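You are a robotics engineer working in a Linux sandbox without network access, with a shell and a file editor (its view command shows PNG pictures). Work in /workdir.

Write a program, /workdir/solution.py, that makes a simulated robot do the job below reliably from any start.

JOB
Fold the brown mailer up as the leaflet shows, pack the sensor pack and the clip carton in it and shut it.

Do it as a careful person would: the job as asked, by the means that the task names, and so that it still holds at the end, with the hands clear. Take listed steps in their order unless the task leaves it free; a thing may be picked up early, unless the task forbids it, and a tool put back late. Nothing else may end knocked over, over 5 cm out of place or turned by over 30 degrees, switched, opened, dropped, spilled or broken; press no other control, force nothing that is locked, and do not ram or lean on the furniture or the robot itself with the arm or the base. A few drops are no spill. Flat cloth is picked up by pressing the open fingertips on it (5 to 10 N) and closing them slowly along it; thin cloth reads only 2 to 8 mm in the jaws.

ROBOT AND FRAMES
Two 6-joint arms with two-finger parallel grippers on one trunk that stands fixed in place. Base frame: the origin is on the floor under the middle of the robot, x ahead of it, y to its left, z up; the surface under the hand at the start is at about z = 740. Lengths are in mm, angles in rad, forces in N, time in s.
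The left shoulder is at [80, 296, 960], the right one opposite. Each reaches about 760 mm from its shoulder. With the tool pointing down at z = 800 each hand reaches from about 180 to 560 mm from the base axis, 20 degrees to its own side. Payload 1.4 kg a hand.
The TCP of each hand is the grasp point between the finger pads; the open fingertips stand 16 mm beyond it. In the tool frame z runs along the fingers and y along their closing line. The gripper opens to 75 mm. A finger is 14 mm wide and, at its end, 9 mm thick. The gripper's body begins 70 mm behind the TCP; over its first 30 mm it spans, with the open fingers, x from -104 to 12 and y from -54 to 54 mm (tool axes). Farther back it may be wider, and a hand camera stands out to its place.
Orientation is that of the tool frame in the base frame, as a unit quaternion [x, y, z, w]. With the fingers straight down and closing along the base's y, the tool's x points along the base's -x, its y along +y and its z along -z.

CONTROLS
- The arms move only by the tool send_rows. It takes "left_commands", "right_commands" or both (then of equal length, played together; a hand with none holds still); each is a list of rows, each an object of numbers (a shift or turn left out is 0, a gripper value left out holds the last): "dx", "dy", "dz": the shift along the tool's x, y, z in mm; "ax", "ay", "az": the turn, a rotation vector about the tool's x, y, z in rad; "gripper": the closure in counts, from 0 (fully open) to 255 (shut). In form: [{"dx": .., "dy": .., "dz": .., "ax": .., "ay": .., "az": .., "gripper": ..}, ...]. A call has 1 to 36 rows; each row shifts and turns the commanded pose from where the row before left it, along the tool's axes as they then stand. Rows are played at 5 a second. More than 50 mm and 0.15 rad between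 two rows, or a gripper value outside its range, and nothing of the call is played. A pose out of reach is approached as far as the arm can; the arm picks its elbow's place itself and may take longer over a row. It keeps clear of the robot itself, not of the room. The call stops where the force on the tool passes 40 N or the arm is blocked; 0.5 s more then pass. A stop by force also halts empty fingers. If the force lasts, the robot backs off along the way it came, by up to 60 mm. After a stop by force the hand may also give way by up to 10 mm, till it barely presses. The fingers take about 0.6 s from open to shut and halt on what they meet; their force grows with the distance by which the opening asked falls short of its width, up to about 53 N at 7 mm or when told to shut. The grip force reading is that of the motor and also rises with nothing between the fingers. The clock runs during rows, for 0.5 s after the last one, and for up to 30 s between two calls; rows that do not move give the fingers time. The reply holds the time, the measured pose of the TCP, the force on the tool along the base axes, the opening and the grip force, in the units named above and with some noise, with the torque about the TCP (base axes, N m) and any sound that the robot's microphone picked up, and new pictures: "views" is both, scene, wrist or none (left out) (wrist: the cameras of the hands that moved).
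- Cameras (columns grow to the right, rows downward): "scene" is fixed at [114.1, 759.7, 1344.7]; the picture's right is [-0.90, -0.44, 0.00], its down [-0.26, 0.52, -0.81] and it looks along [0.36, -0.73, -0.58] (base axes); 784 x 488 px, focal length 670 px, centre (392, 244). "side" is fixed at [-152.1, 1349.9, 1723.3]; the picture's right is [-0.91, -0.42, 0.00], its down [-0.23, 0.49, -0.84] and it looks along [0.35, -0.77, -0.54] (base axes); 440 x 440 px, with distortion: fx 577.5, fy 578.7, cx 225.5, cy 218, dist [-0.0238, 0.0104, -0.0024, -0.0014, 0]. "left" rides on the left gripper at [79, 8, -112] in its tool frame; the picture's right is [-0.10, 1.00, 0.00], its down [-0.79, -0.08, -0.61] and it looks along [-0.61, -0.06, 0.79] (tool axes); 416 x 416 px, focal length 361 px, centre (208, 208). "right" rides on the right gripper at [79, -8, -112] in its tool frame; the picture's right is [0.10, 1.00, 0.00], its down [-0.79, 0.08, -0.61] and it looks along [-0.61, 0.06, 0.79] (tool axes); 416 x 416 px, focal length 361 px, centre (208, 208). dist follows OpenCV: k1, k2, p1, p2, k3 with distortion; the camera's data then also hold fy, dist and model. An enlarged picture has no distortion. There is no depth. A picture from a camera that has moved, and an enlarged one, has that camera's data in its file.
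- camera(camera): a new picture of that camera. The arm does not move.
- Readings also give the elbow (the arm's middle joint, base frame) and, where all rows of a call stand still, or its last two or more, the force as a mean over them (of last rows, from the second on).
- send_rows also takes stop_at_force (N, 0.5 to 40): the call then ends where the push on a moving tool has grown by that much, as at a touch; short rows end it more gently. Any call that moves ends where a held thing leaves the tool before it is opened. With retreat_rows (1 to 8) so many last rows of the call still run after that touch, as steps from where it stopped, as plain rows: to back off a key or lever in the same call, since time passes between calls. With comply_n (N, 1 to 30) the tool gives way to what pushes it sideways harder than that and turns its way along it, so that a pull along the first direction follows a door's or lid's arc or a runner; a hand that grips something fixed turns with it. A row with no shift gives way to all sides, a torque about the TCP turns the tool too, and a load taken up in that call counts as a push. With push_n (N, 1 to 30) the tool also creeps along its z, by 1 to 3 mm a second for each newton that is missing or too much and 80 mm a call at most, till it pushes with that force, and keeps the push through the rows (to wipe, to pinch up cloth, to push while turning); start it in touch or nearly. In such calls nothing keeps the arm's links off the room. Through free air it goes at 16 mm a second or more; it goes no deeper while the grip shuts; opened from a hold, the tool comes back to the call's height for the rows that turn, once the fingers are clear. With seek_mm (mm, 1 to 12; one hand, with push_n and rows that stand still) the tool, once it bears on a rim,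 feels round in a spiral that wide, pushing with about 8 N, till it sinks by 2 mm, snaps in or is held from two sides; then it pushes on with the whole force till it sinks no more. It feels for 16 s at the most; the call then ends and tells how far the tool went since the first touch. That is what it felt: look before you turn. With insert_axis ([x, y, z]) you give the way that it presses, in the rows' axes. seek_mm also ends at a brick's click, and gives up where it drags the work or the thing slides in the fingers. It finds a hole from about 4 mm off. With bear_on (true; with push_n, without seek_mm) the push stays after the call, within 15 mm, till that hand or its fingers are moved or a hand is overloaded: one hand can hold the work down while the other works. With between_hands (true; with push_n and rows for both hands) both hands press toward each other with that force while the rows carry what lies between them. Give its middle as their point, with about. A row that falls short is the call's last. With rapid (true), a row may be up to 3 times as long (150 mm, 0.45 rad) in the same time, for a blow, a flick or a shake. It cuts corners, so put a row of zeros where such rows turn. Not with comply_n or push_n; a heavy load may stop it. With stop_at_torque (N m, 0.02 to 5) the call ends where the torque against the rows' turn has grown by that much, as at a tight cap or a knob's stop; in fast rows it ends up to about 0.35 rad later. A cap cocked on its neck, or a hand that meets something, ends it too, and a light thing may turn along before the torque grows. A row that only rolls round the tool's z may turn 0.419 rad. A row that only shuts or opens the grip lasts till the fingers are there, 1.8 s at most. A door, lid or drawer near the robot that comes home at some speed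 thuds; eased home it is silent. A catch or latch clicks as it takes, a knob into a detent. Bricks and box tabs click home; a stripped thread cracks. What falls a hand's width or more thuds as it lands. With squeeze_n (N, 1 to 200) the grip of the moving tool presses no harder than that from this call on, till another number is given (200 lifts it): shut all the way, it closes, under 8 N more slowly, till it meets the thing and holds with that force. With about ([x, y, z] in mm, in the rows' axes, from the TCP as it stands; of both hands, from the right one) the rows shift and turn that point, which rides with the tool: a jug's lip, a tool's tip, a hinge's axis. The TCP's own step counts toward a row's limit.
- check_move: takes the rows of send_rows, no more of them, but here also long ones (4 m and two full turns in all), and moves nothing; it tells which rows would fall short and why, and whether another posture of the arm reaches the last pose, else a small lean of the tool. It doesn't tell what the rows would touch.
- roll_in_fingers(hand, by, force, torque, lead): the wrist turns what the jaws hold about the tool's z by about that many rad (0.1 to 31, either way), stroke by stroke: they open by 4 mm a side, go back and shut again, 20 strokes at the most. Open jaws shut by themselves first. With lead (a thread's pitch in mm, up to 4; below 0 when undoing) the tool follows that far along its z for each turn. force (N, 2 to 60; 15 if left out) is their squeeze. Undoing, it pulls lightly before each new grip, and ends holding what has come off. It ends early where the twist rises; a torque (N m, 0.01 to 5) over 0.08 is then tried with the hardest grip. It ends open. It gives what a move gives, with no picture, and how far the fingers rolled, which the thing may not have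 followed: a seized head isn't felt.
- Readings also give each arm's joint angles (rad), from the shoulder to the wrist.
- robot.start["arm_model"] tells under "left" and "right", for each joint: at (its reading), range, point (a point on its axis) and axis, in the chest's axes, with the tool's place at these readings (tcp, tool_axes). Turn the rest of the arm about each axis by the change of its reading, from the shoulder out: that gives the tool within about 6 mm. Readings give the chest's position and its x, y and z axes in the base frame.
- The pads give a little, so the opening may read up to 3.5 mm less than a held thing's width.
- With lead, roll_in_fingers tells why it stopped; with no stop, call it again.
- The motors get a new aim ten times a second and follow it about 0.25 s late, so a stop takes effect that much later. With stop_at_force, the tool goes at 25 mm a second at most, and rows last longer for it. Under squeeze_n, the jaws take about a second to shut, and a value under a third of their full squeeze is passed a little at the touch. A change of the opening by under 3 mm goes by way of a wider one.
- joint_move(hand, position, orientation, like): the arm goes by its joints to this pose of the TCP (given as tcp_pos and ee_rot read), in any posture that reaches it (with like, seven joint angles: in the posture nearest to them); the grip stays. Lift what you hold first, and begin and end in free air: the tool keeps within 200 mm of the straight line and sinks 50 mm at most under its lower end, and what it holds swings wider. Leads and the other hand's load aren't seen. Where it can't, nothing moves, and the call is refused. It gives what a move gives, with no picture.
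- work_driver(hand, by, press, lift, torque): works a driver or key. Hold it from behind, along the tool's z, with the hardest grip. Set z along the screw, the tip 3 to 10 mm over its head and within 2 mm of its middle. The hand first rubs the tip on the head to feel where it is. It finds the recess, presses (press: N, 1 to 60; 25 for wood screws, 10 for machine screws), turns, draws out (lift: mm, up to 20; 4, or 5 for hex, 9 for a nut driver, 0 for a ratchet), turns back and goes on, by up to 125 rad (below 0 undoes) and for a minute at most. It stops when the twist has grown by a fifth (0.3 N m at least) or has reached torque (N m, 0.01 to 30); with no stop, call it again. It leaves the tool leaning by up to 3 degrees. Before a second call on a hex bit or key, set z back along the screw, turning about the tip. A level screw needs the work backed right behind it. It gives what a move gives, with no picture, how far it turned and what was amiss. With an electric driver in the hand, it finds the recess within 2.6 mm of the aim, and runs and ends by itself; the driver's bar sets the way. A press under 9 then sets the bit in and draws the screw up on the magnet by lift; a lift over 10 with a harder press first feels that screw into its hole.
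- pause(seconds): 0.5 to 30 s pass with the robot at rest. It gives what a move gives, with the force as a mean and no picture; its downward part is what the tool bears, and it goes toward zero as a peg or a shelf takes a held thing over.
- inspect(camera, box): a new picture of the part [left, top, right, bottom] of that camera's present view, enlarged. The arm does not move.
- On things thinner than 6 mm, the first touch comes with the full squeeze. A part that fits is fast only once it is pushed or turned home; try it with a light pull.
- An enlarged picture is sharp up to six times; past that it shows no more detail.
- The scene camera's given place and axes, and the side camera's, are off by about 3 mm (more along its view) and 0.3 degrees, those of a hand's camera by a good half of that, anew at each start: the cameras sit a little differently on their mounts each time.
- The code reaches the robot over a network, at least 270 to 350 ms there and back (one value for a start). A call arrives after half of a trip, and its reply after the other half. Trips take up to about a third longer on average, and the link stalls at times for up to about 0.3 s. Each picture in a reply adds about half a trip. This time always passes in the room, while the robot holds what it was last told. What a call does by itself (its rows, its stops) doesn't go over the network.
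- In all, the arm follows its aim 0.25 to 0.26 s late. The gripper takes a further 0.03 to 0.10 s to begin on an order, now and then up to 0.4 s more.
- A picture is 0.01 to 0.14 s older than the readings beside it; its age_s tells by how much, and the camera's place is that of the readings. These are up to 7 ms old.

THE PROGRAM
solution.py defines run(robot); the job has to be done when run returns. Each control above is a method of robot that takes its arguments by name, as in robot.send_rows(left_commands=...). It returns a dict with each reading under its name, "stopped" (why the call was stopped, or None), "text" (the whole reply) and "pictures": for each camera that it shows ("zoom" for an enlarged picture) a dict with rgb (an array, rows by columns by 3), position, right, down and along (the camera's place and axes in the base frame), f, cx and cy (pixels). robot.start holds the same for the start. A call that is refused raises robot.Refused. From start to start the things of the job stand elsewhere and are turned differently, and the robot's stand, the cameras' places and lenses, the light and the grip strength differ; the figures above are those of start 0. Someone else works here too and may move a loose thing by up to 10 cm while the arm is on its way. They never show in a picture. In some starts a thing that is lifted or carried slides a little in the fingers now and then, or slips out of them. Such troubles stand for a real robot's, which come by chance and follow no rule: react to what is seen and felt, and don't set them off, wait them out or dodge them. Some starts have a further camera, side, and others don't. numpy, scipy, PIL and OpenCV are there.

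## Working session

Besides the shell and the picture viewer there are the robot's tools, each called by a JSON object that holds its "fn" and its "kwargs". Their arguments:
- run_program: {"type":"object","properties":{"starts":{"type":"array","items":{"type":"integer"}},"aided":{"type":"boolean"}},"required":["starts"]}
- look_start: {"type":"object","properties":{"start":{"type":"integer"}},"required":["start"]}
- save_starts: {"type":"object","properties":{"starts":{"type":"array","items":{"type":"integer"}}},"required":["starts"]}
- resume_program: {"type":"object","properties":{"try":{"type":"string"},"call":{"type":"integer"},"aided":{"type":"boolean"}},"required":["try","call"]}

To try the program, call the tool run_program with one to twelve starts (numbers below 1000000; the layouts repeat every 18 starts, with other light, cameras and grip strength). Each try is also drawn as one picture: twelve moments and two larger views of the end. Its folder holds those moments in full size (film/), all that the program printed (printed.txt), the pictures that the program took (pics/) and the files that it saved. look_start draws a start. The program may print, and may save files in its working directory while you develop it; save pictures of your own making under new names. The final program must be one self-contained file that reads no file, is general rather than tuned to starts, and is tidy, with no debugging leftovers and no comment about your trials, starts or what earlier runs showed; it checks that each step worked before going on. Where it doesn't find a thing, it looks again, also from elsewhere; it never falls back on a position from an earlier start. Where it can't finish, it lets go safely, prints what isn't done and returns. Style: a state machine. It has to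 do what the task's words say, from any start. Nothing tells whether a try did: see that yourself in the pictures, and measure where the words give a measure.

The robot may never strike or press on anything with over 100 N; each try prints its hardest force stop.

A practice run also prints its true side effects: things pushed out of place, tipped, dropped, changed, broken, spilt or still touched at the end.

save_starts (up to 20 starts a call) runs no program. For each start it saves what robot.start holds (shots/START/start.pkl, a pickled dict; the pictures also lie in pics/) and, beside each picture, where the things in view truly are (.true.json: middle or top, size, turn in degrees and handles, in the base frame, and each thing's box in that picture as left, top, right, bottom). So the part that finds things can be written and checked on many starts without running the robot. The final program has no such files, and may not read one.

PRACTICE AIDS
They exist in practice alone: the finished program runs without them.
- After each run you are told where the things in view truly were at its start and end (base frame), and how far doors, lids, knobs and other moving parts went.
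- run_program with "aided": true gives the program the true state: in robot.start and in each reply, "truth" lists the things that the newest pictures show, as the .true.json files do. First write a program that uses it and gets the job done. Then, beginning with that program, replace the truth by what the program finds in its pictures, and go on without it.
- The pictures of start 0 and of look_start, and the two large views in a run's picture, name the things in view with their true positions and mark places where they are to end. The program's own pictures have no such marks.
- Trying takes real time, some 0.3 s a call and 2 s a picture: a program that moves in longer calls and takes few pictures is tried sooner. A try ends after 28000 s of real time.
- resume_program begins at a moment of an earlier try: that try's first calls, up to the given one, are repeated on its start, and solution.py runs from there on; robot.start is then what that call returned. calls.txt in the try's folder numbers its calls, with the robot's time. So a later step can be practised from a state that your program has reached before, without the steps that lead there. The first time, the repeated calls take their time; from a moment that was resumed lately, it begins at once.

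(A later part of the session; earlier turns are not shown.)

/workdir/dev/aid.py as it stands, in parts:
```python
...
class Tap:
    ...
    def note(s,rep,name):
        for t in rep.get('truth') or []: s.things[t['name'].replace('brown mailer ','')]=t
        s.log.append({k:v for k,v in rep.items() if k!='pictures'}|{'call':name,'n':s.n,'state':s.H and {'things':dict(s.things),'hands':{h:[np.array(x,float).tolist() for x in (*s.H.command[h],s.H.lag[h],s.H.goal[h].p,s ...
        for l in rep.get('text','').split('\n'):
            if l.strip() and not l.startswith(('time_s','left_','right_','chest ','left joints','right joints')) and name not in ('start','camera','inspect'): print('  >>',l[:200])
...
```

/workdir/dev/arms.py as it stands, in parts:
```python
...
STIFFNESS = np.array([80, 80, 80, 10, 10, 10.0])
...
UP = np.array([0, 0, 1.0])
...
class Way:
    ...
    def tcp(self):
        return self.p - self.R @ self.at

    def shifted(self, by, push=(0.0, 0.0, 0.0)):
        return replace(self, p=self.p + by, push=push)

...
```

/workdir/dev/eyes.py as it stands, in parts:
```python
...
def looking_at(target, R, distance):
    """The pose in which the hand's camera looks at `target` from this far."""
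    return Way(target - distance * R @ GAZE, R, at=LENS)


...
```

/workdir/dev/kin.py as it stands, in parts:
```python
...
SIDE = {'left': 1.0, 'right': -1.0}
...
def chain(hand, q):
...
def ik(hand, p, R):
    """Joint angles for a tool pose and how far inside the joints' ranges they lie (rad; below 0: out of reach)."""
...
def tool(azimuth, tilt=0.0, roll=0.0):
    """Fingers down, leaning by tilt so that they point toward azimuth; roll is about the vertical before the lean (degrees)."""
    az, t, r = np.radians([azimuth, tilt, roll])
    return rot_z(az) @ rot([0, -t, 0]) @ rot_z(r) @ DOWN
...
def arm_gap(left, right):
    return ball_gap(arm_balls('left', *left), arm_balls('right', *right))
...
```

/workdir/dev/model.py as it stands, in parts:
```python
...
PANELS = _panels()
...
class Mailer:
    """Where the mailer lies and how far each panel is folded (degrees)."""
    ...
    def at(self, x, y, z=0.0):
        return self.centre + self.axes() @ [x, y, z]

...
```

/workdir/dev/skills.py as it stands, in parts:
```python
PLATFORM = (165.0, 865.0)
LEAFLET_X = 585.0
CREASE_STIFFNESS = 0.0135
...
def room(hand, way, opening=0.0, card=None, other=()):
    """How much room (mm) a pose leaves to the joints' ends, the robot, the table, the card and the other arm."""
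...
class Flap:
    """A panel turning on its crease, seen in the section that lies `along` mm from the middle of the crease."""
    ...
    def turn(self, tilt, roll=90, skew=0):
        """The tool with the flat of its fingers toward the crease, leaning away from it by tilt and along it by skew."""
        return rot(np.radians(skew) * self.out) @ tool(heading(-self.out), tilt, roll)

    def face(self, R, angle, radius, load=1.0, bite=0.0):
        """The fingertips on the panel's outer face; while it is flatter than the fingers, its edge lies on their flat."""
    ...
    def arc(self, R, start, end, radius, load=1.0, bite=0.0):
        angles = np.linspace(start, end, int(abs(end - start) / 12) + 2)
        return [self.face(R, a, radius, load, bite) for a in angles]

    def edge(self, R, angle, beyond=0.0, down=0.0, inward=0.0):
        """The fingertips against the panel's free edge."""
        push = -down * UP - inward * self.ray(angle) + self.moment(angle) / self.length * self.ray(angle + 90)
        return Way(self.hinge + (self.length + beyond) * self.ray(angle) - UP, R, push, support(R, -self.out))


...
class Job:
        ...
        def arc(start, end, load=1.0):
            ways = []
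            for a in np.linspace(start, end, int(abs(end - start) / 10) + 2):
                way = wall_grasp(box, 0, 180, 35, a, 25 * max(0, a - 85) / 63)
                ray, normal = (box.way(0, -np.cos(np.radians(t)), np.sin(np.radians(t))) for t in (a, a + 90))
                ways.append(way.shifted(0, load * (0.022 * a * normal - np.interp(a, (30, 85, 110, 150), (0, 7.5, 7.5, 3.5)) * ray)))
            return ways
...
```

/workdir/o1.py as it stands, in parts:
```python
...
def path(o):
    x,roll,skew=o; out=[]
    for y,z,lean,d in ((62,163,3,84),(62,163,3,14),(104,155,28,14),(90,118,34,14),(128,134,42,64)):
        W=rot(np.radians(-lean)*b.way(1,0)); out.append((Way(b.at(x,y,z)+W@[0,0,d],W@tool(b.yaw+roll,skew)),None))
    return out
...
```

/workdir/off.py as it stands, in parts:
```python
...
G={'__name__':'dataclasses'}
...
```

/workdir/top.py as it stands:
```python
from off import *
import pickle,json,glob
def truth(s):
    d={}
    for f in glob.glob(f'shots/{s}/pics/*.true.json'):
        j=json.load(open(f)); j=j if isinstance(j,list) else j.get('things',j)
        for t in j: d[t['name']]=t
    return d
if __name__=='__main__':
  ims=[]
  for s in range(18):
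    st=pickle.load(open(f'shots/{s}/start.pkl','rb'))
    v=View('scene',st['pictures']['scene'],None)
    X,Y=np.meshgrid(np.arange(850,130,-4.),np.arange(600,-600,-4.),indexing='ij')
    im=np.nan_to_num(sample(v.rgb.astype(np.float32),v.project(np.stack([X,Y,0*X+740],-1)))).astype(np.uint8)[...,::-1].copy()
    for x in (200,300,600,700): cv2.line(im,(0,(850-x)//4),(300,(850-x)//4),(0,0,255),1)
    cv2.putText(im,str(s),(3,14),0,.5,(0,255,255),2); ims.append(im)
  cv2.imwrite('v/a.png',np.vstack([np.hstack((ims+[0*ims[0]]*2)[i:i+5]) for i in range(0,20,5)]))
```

View /workdir/v/a.png

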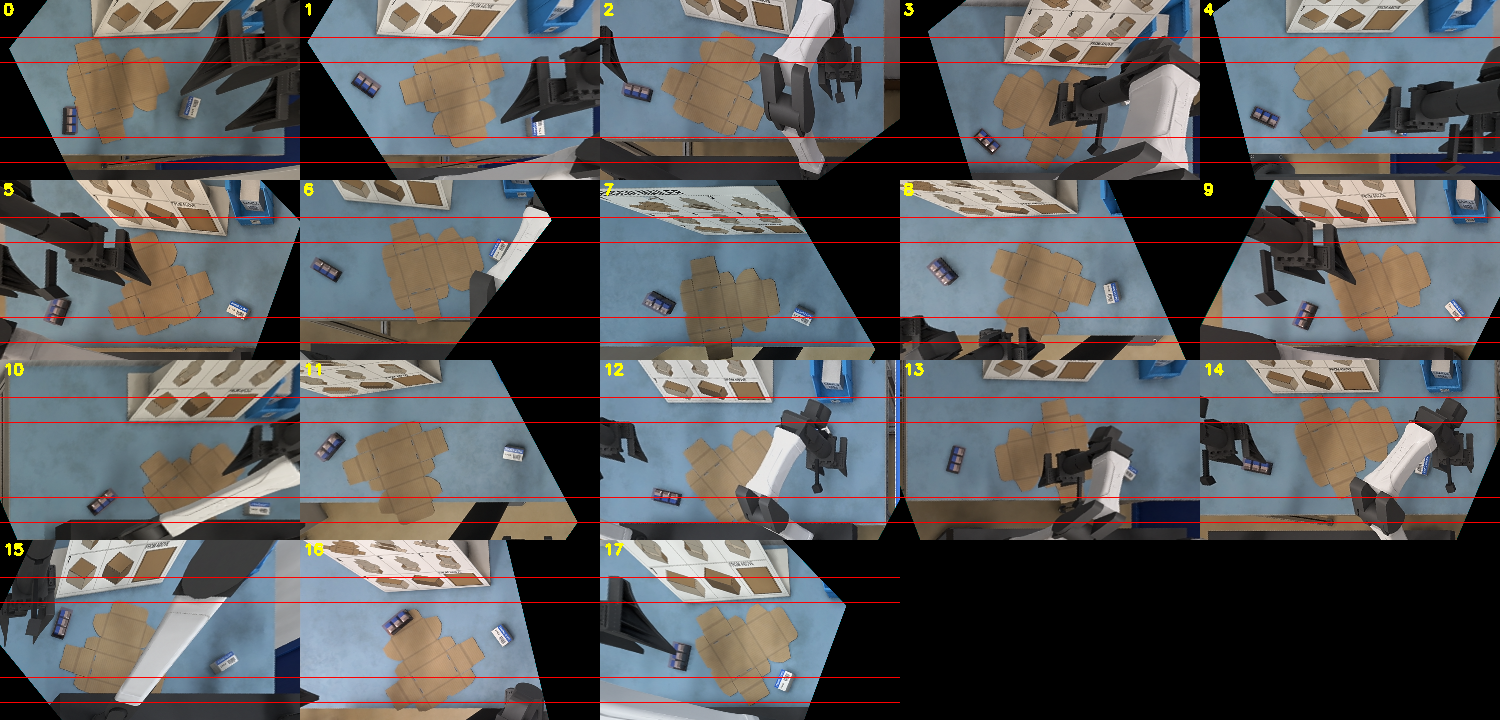

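```bash
cd /workdir
cat > /tmp/s2.py <<'E'
import sys; sys.path.insert(0,'/workdir')
from top import *
import off
def coupling(hand,w,d):
    pts,axes,_=chain(hand,ik(hand,w.tcp(),w.R)[0]); Jm=np.cross(axes,w.p-pts[:6])/1000
    C=1000*Jm.T@np.diag(1/STIFFNESS)@Jm
    return d@C@UP, UP@C@UP, d@C@d
for s in range(18):
    m=truth(s)['brown mailer']; box=Mailer(m['centre'][:2],m['yaw'])
    far=max(585,max(box.at(*p)[0] for *_,o in PANELS.values() for p in o)+15); off.G['LEAFLET_X']=far
    res=[]
    for hand,along,roll,skew,tilt in product(SIDE,(-60,-35,35,60),(90,-90),(-20,0,20),(-8,-18)):
        f=Flap(box,'front',along); R=f.turn(tilt,roll,skew)
        ws=[f.edge(R,0,12),f.edge(R,0,12).shifted(40*UP),f.edge(R,52)]
        r=min(room(hand,w) for w in ws); 
        if r<0: continue
        c=coupling(hand,ws[0],-f.out)
        t2=[round(max(min(room(hand,w) for w in f.arc(f.turn(t,roll,k),20,100,42)[::3]+[f.face(f.turn(t,roll,k),20,42).shifted(20*f.out)]) for k in (-20,0,20))) for t in (0,15,35)]
        res.append((round(min(r,40)-20*max(c[0],0)-abs(skew)/4-abs(tilt+8)/3),round(r),hand,along,roll,skew,tilt,np.round(c,1),t2))
    res.sort(key=lambda r:-r[0])
    print(s,round(far),m['yaw'],*[res[i] for i in range(min(2,len(res)))],sep=' ')
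E
python3 /tmp/s2.py
```

```text
0 713 -165.0 (40, 46, 'left', -60, 90, 0, -8, array([-0. ,  3.1,  6.2]), [86, 78, 61]) (40, 55, 'left', -35, 90, 0, -8, array([-0. ,  2.8,  6. ]), [86, 78, 61])
1 685 106.0
2 723 -114.0 (37, 53, 'left', -60, 90, 0, -18, array([-0.6,  1.8,  8.6]), [86, 78, 40]) (37, 53, 'left', -60, -90, 0, -18, array([-0.4,  1.7,  9.1]), [65, 55, 46])
3 600 -27.0 (39, 39, 'left', -35, -90, 0, -8, array([-1.4,  3.6,  6.7]), [2, -15, -194]) (37, 49, 'left', -35, -90, 0, -18, array([-1.9,  3.8,  6.1]), [2, -15, -194])
4 676 -53.0 (40, 51, 'left', -60, -90, 0, -8, array([-0.3,  2.2,  5.3]), [34, 19, -19]) (40, 55, 'left', -35, -90, 0, -8, array([-0.3,  2.5,  5.6]), [49, 24, -6])
5 658 -70.0 (40, 40, 'left', -35, -90, 0, -8, array([-0.1,  2.5,  5.7]), [21, -7, -23]) (37, 48, 'left', -60, -90, 0, -18, array([-0.6,  2.4,  5.4]), [17, 5, -28])
6 701 -163.0 (37, 53, 'left', -35, 90, 0, -18, array([-0.4,  2.8,  6.2]), [86, 78, 61]) (37, 53, 'left', 35, 90, 0, -18, array([-0.5,  2.2,  6. ]), [86, 78, 61])
7 585 -169.0 (40, 55, 'left', -60, 90, 0, -8, array([-0. ,  1.6,  5.1]), [72, 68, 61]) (40, 55, 'left', -35, 90, 0, -8, array([-0.1,  1.4,  5. ]), [65, 55, 41])
8 620 70.0 (35, 47, 'right', -60, -90, 20, -8, array([-2.9,  4.8,  8.1]), [8, -219, -398]) (33, 38, 'right', -35, -90, 20, -8, array([-2.8,  5.1,  8.1]), [-133, -256, -432])
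9 620 -159.0 (40, 55, 'right', 35, 90, 0, -8, array([-1.2,  2.9,  6.3]), [53, 42, 4]) (38, 38, 'right', 60, 90, 0, -8, array([-1.3,  2.6,  6.2]), [31, 18, -19])
10 585 -141.0 (37, 42, 'left', -60, 90, 0, -18, array([-0.2,  2.3,  8.8]), [38, 29, 2]) (37, 42, 'right', -60, 90, 0, -18, array([-1.1,  2.3,  5. ]), [38, 14, -19])
11 623 110.0 (40, 40, 'left', 35, -90, 0, -8, array([-3.2,  4.2,  8.9]), [24, -155, -350]) (40, 49, 'left', 60, -90, 0, -8, array([-3.2,  4.1,  9. ]), [33, -148, -342])
12 585 -140.0 (37, 53, 'left', -60, 90, 0, -18, array([-0.7,  1.5,  7.4]), [54, 34, 15]) (37, 53, 'left', -35, 90, 0, -18, array([-0.8,  1.4,  7.7]), [38, 29, 15])
13 706 11.0 (40, 55, 'right', -60, -90, 0, -8, array([-0.2,  2.4,  5.6]), [86, 78, 61]) (40, 55, 'right', -35, -90, 0, -8, array([-0.2,  2.7,  5.8]), [86, 78, 61])
14 726 -158.0 (37, 53, 'left', 35, 90, 0, -18, array([-0.4,  2.6,  6.9]), [86, 78, 61]) (37, 53, 'left', 60, 90, 0, -18, array([-0.4,  2.4,  6.9]), [86, 78, 61])
15 614 -106.0 (33, 36, 'left', -60, 90, 0, -18, array([-1.1,  1. ,  9.4]), [9, -10, -106]) (26, 29, 'left', -35, 90, 0, -18, array([-1.1,  1. ,  9.6]), [2, -15, -132])
16 599 -59.0 (37, 51, 'left', 60, -90, 0, -18, array([-0.8,  2.5,  5.3]), [14, -11, -19]) (37, 51, 'right', 60, -90, 0, -18, array([-0.2,  1.9,  8.9]), [38, 20, -15])
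17 611 -149.0 (37, 53, 'left', -60, 90, 0, -18, array([-0.5,  2.1,  7.2]), [82, 68, 55]) (37, 53, 'left', -35, 90, 0, -18, array([-0.5,  1.9,  7.4]), [65, 55, 40])
```

```bash
cd /workdir && cat dry.py inj.py mk.sh; cat dev/x8.py dev/x10.py dev/x12.py dev/x9.py; cat > /tmp/s3.py <<'E'
import sys; sys.path.insert(0,'/workdir')
from top import *
for az,tilt,d in ((-70,15,420),(-80,20,420),(-100,10,400),(-120,5,380),(-30,-10,370),(-20,0,380),(-35,0,380),(-40,-15,380)):
  out=[]
  for t in ((400,0,790),(385,100,800),(385,-100,800),(450,0,810),(500,150,740)):
    ws={h:looking_at(np.array(t,float),tool(az*s,tilt),d) for h,s in SIDE.items()}
    out.append([round(room(h,w)) for h,w in ws.items()]+[round(arm_gap(*[(w.tcp(),w.R) for w in ws.values()]))])
  print(az,tilt,d,out,ws['left'].tcp()-t)
E
python3 /tmp/s3.py
```

```text
"""dry.py START | dry.py RUNDIR CALL : plays solution.py on a mock that keeps the truth frozen; reports reach and arm gap."""
import sys,pickle,json,glob,io,contextlib,os
import numpy as np
from scipy.spatial.transform import Rotation
np.set_printoptions(precision=0,suppress=True)
G={'__name__':'dataclasses'}; exec(open('solution.py').read(),G)
s=int(sys.argv[1].split('start')[-1]); st=pickle.load(open(f'shots/{s%18}/start.pkl','rb')); th={}
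for f in glob.glob(f'shots/{s%18}/pics/*.true.json'):
    for t in json.load(open(f))['things']: th[t['name']]=t
if len(sys.argv)>2:
    for e in pickle.load(open(sys.argv[1]+'/log.pkl','rb')):
        if e.get('n',0)>int(sys.argv[2]): break
        for t in e.get('truth') or []: th[t['name']]=t
        if 'left_tcp_pos' in e: st.update(e)
st['truth']=list(th.values()); st['text']=''; st['stopped']=None
class M:
    start=st; cur=dict(st); dry=1; n=0
    def send_rows(s,**k):
        s.cur=dict(s.cur); s.cur['pictures']=st['pictures']; tr={}; s.n+=1
        for h in ('left','right'):
            p=np.array(s.cur[h+'_tcp_pos']); R=Rotation.from_quat(s.cur[h+'_ee_rot']).as_matrix(); worst=(9,); tr[h]=[(p,R)]
            for r in k.get(h+'_commands',[]):
                p=p+R@[r.get(a,0) for a in('dx','dy','dz')]; R=R@G['rot']([r.get(a,0) for a in('ax','ay','az')])
                tr[h].append((p,R)); q,m=G['ik'](h,p,R)
                if m<worst[0]: worst=(round(m,2),p,np.degrees(q))
                C,r=G['arm_balls'](h,p,R); b=(np.hypot(np.maximum(C[:,0]-160,0),np.maximum(C[:,2]-860,0))-r).min()
                if b<10: worst=(-1,'body',round(b),p)
            if worst[0]<.03: print('!!path',s.n,h,*worst)
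            s.cur[h+'_tcp_pos']=p; s.cur[h+'_ee_rot']=Rotation.from_matrix(R).as_quat()
        g=min(G['arm_gap'](tr['left'][min(i,len(tr['left'])-1)],tr['right'][min(i,len(tr['right'])-1)]) for i in range(max(map(len,tr.values()))))
        if g<10: print('!!gap',s.n,round(g),s.cur['left_tcp_pos'],s.cur['right_tcp_pos'])
        return s.cur
    def inspect(s,camera,box=None): s.n+=1; return {'pictures':{**st['pictures'],'zoom':st['pictures']['scene']},'truth':st['truth']}
    def camera(s,camera): return s.inspect(camera)
    def pause(s,**k): s.n+=1; return s.cur
b=io.StringIO()
with contextlib.redirect_stdout(b): G['run'](M())
print('\n'.join(l for l in b.getvalue().split('\n') if '!!' in l or 'SNAG' in l or l[:1]!='#')[:2000] or 'dry ok')
import sys,pickle
e=[e for e in pickle.load(open(sys.argv[1]+'/log.pkl','rb')) if e['n']==int(sys.argv[2])][0]
open('solution.py','a').write('\nBASE=%s; STATE=%r\n'%(sys.argv[2],e['state']))
#!/bin/bash
cd /workdir; cat "$@" > solution.py; python3 -m py_compile solution.py
START=17
def exp():
    say("start")
    J.fold_ears('R'); fake(front_earR=88,back_earR=88)
    J.fold_ears('L'); fake(front_earL=88,back_earL=88); say('end'); zoom((0,0,40),300)
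START=17
def exp():
    say('start')
    for s in 'RL':
        J.raise_side(s); fake(**{'top'+s:12,'inner'+s:12})
        J.roll_side(s); fake(**{'top'+s:90,'inner'+s:90,'outer'+s:90}); say('end')
START=17
def exp():
    say('start')
    b=J.eyes.see(); J.pick('sensor pack',b.at(0,4,2),b.yaw)
    J.pick('clip carton',np.array([380,-300,TABLE_Z]),-30,(0,-15,-28))
    if type(T.r).__name__=='M': T.things['clip carton']={'centre':[380,-300,748],'yaw':-30}; T.r.cur['truth']=[]
    b=J.eyes.see(); J.pick('clip carton',b.at(0,4,19),b.yaw)
    say('packed'); print([T.things[n]['centre'] for n in ('sensor pack','clip carton')]); zoom((0,0,30),200)
START=17
def exp():
    say('start'); J.lean_lid_back(); fake(back=85,lid=-44); say('lid')
    J.fold_front_wall(); fake(front=88); say('end')
    J.carry(Mailer((420,0),-90)); fake((420,0),-90); say('A')
-70 15 420 [[78, 78, 188], [48, 75, 188], [75, 48, 188], [47, 47, 188], [80, 71, 188]] [-65.9 181.  208.3]
-80 20 420 [[86, 86, 262], [48, 97, 262], [97, 48, 262], [53, 53, 262], [62, 94, 262]] [-36.5 206.8 190.8]
-100 10 400 [[8, 8, 132], [6, -128, 132], [-128, 6, 132], [-197, -197, 132], [-123, -262, 132]] [ 27.9 158.4 209.1]
-120 5 380 [[-150, -150, 24], [-112, -184, 24], [-184, -112, 24], [-202, -202, 24], [-169, -390, 24]] [ 65.2 113.  205.9]
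-30 -10 370 [[-232, -232, -99], [-157, -280, -76], [-280, -157, -76], [-244, -244, -88], [-197, -475, -76]] [-60.   34.6 223.3]
-20 0 380 [[-103, -103, -87], [15, -197, -79], [-197, 15, -79], [-171, -171, -89], [47, -304, -34]] [-105.2   38.3  216.5]
-35 0 380 [[0, 0, -90], [15, -200, -79], [-200, 15, -79], [-164, -164, -88], [46, -290, -24]] [-91.7  64.2 216.5]
-40 -15 380 [[-248, -248, -100], [-231, -368, -65], [-368, -231, -65], [-331, -331, -87], [-223, -568, -43]] [-39.9  33.5 238.1]
```

```bash
cd /workdir && grep -h -E "^#[0-9]+ (off|pried|edge|end|start|back|front)" runs/050_start17/printed.txt runs/049_start17/printed.txt runs/041_start17/printed.txt | cut -c1-170; cat items.py | head -30
```

```text
#179 start  | 426,0,-91 f=87 b=83 lid=-48 feR=85 beR=85 feL=85 beL=83
#186 edge -0.1 [203.   -0.2   0.4] err[-2.  -0.2  0.3] F[5.1 2.7 3.2] g0 | 426,0,-91 f=87 b=83 lid=-47 feR=85 beR=85 feL=85 beL=83
#188 pried [177.4  -1.3  49.4] err[ 2.3 -1.3 -0.2] F[ 1.9 -0.2  1.3] g0 | 426,0,-91 f=87 b=83 lid=-47 feR=85 beR=85 tR=39 iR=17 feL=85 beL=83
#189 off  | 426,0,-91 f=87 b=83 lid=-47 feR=85 beR=85 tR=16 iR=4 feL=85 beL=83
#209 end  | 424,3,-91 f=86 b=84 lid=-45 feR=89 beR=89 oR=90 tR=92 iR=89 feL=84 beL=82
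#216 edge -1.3 [-202.1   -2.3   -1. ] err[ 2.9 -2.3  0.2] F[-6.1 -2.3  3.1] g0 | 424,3,-91 f=86 b=84 lid=-45 feR=89 beR=89 oR=90 tR=91 iR=89 feL=84 beL=82
#218 pried [-176.7   -2.4   47.8] err[-1.6 -2.4 -0.5] F[-4.  -4.6  1. ] g0 | 424,3,-91 f=86 b=84 lid=-45 feR=89 beR=89 oR=90 tR=91 iR=89 feL=84 beL=82 tL=26 iL=30
#219 off  | 424,3,-91 f=86 b=84 lid=-45 feR=89 beR=89 oR=90 tR=91 iR=89 feL=84 beL=82 tL=9 iL=10
#239 end  | 422,-2,-91 f=86 b=84 lid=-43 feR=89 beR=89 oR=90 tR=91 iR=89 feL=89 beL=89 oL=90 tL=92 iL=89
#179 start  | 426,0,-91 f=87 b=83 lid=-48 feR=85 beR=85 feL=85 beL=83
#186 edge -0.0 [203.1  -1.    0. ] err[-1.9 -1.  -0.2] F[ 6.5 -1.8  2.5] g0 | 426,0,-91 f=87 b=83 lid=-47 feR=85 beR=85 feL=85 beL=83
#188 pried [174.5  -1.7  51.6] err[-0.6 -1.7  1.8] F[ 1.8 -0.3  1.3] g0 | 426,0,-91 f=87 b=83 lid=-47 feR=85 beR=85 tR=42 iR=18 feL=85 beL=83
#189 off  | 426,0,-91 f=87 b=83 lid=-47 feR=85 beR=85 tR=17 iR=5 feL=85 beL=83
#212 end  | 428,5,-91 f=86 b=83 lid=-49 feR=90 beR=90 oR=90 tR=78 iR=101 feL=84 beL=82
#219 edge -1.5 [-201.7   -0.1   -0.6] err[ 3.3 -0.1  0.4] F[-5.7 -2.3  0.6] g0 | 428,5,-91 f=86 b=83 lid=-49 feR=89 beR=90 oR=90 tR=78 iR=101 feL=84 beL=82
#221 pried [-177.1   -0.6   48.3] err[-2.1 -0.6 -0.2] F[-2.7 -3.5  0.6] g0 | 428,5,-91 f=86 b=83 lid=-49 feR=89 beR=90 oR=90 tR=78 iR=101 feL=84 beL=82 tL=37 iL=19
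#222 off  | 428,5,-91 f=86 b=83 lid=-48 feR=89 beR=90 oR=90 tR=78 iR=101 feL=84 beL=82 tL=14 iL=5
#241 end  | 433,-1,-91 f=86 b=84 lid=-49 feR=89 beR=89 oR=90 tR=79 iR=101 feL=89 beL=89 oL=90 tL=88 iL=92
#170 start  | 426,0,-91 f=72 b=61 lid=-42 feR=87 beR=86 feL=85 beL=83
#172 back [90.7 10.7 45.4] err[ 5.1 -3.5 -1.2] F[ 0.  -0.8  1.4] g0 | 426,0,-91 f=71 b=92 lid=-49 feR=87 beR=82 feL=85 beL=83
#174 off  | 426,0,-91 f=71 b=83 lid=-48 feR=87 beR=85 feL=85 beL=83
#176 front [ 87.9 -13.8  45.5] err[ 2.6  0.5 -1.2] F[ 0.3 -1.7  1.9] g0 | 426,0,-91 f=92 b=83 lid=-48 feR=87 beR=85 feL=85 beL=83
#178 off  | 425,0,-91 f=87 b=83 lid=-48 feR=86 beR=85 feL=85 beL=83
#186 edge 0.1 [140.5 -55.5   0.4] err[5.9 8.9 0.3] F[-0.8 -3.1  2.7] g0 | 428,2,-88 f=86 b=81 lid=-46 feR=86 beR=85 feL=85 beL=83
#188 pried [102.2 -31.2  54.3] err[-7.4 31.9 10.9] F[ 1.3 -0.8 -0.4] g0 | 428,2,-88 f=86 b=81 lid=-46 feR=86 beR=85 oR=2 feL=84 beL=83
#189 off  | 428,2,-88 f=86 b=81 lid=-46 feR=86 beR=85 oR=2 feL=84 beL=83
#216 end  | 428,2,-88 f=86 b=74 lid=-46 feR=84 beR=84 oR=2 feL=84 beL=83
from off import *
import json,glob
for s in range(18):
    th={}
    for f in glob.glob(f'shots/{s}/pics/*.true.json'):
        for t in json.load(open(f))['things']: th[t['name']]=t
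    out=[]
    for n in ('sensor pack','clip carton'):
        t=th.get(n)
        if not t: out.append('?'); continue
        c=np.array([*t['centre'][:2],743.])
        o,sc=best(product(SIDE,(0,180),(0,-15,15,-28,30)),lambda o:min(25,room(o[0],Way(c,tool(t['yaw']+o[1],o[2])),75))-abs(o[2])/10)
        out.append('%s %d %s %.0f'%(t['centre'],t['yaw'],o,sc))
    print(s,*out,'|',[(k[:8],t['centre'][:2]) for k,t in th.items() if not k.startswith(('brown','sensor','clip'))], th['leaflet'].get('yaw') if 'leaflet' in th else '')
print(th['leaflet'])
```

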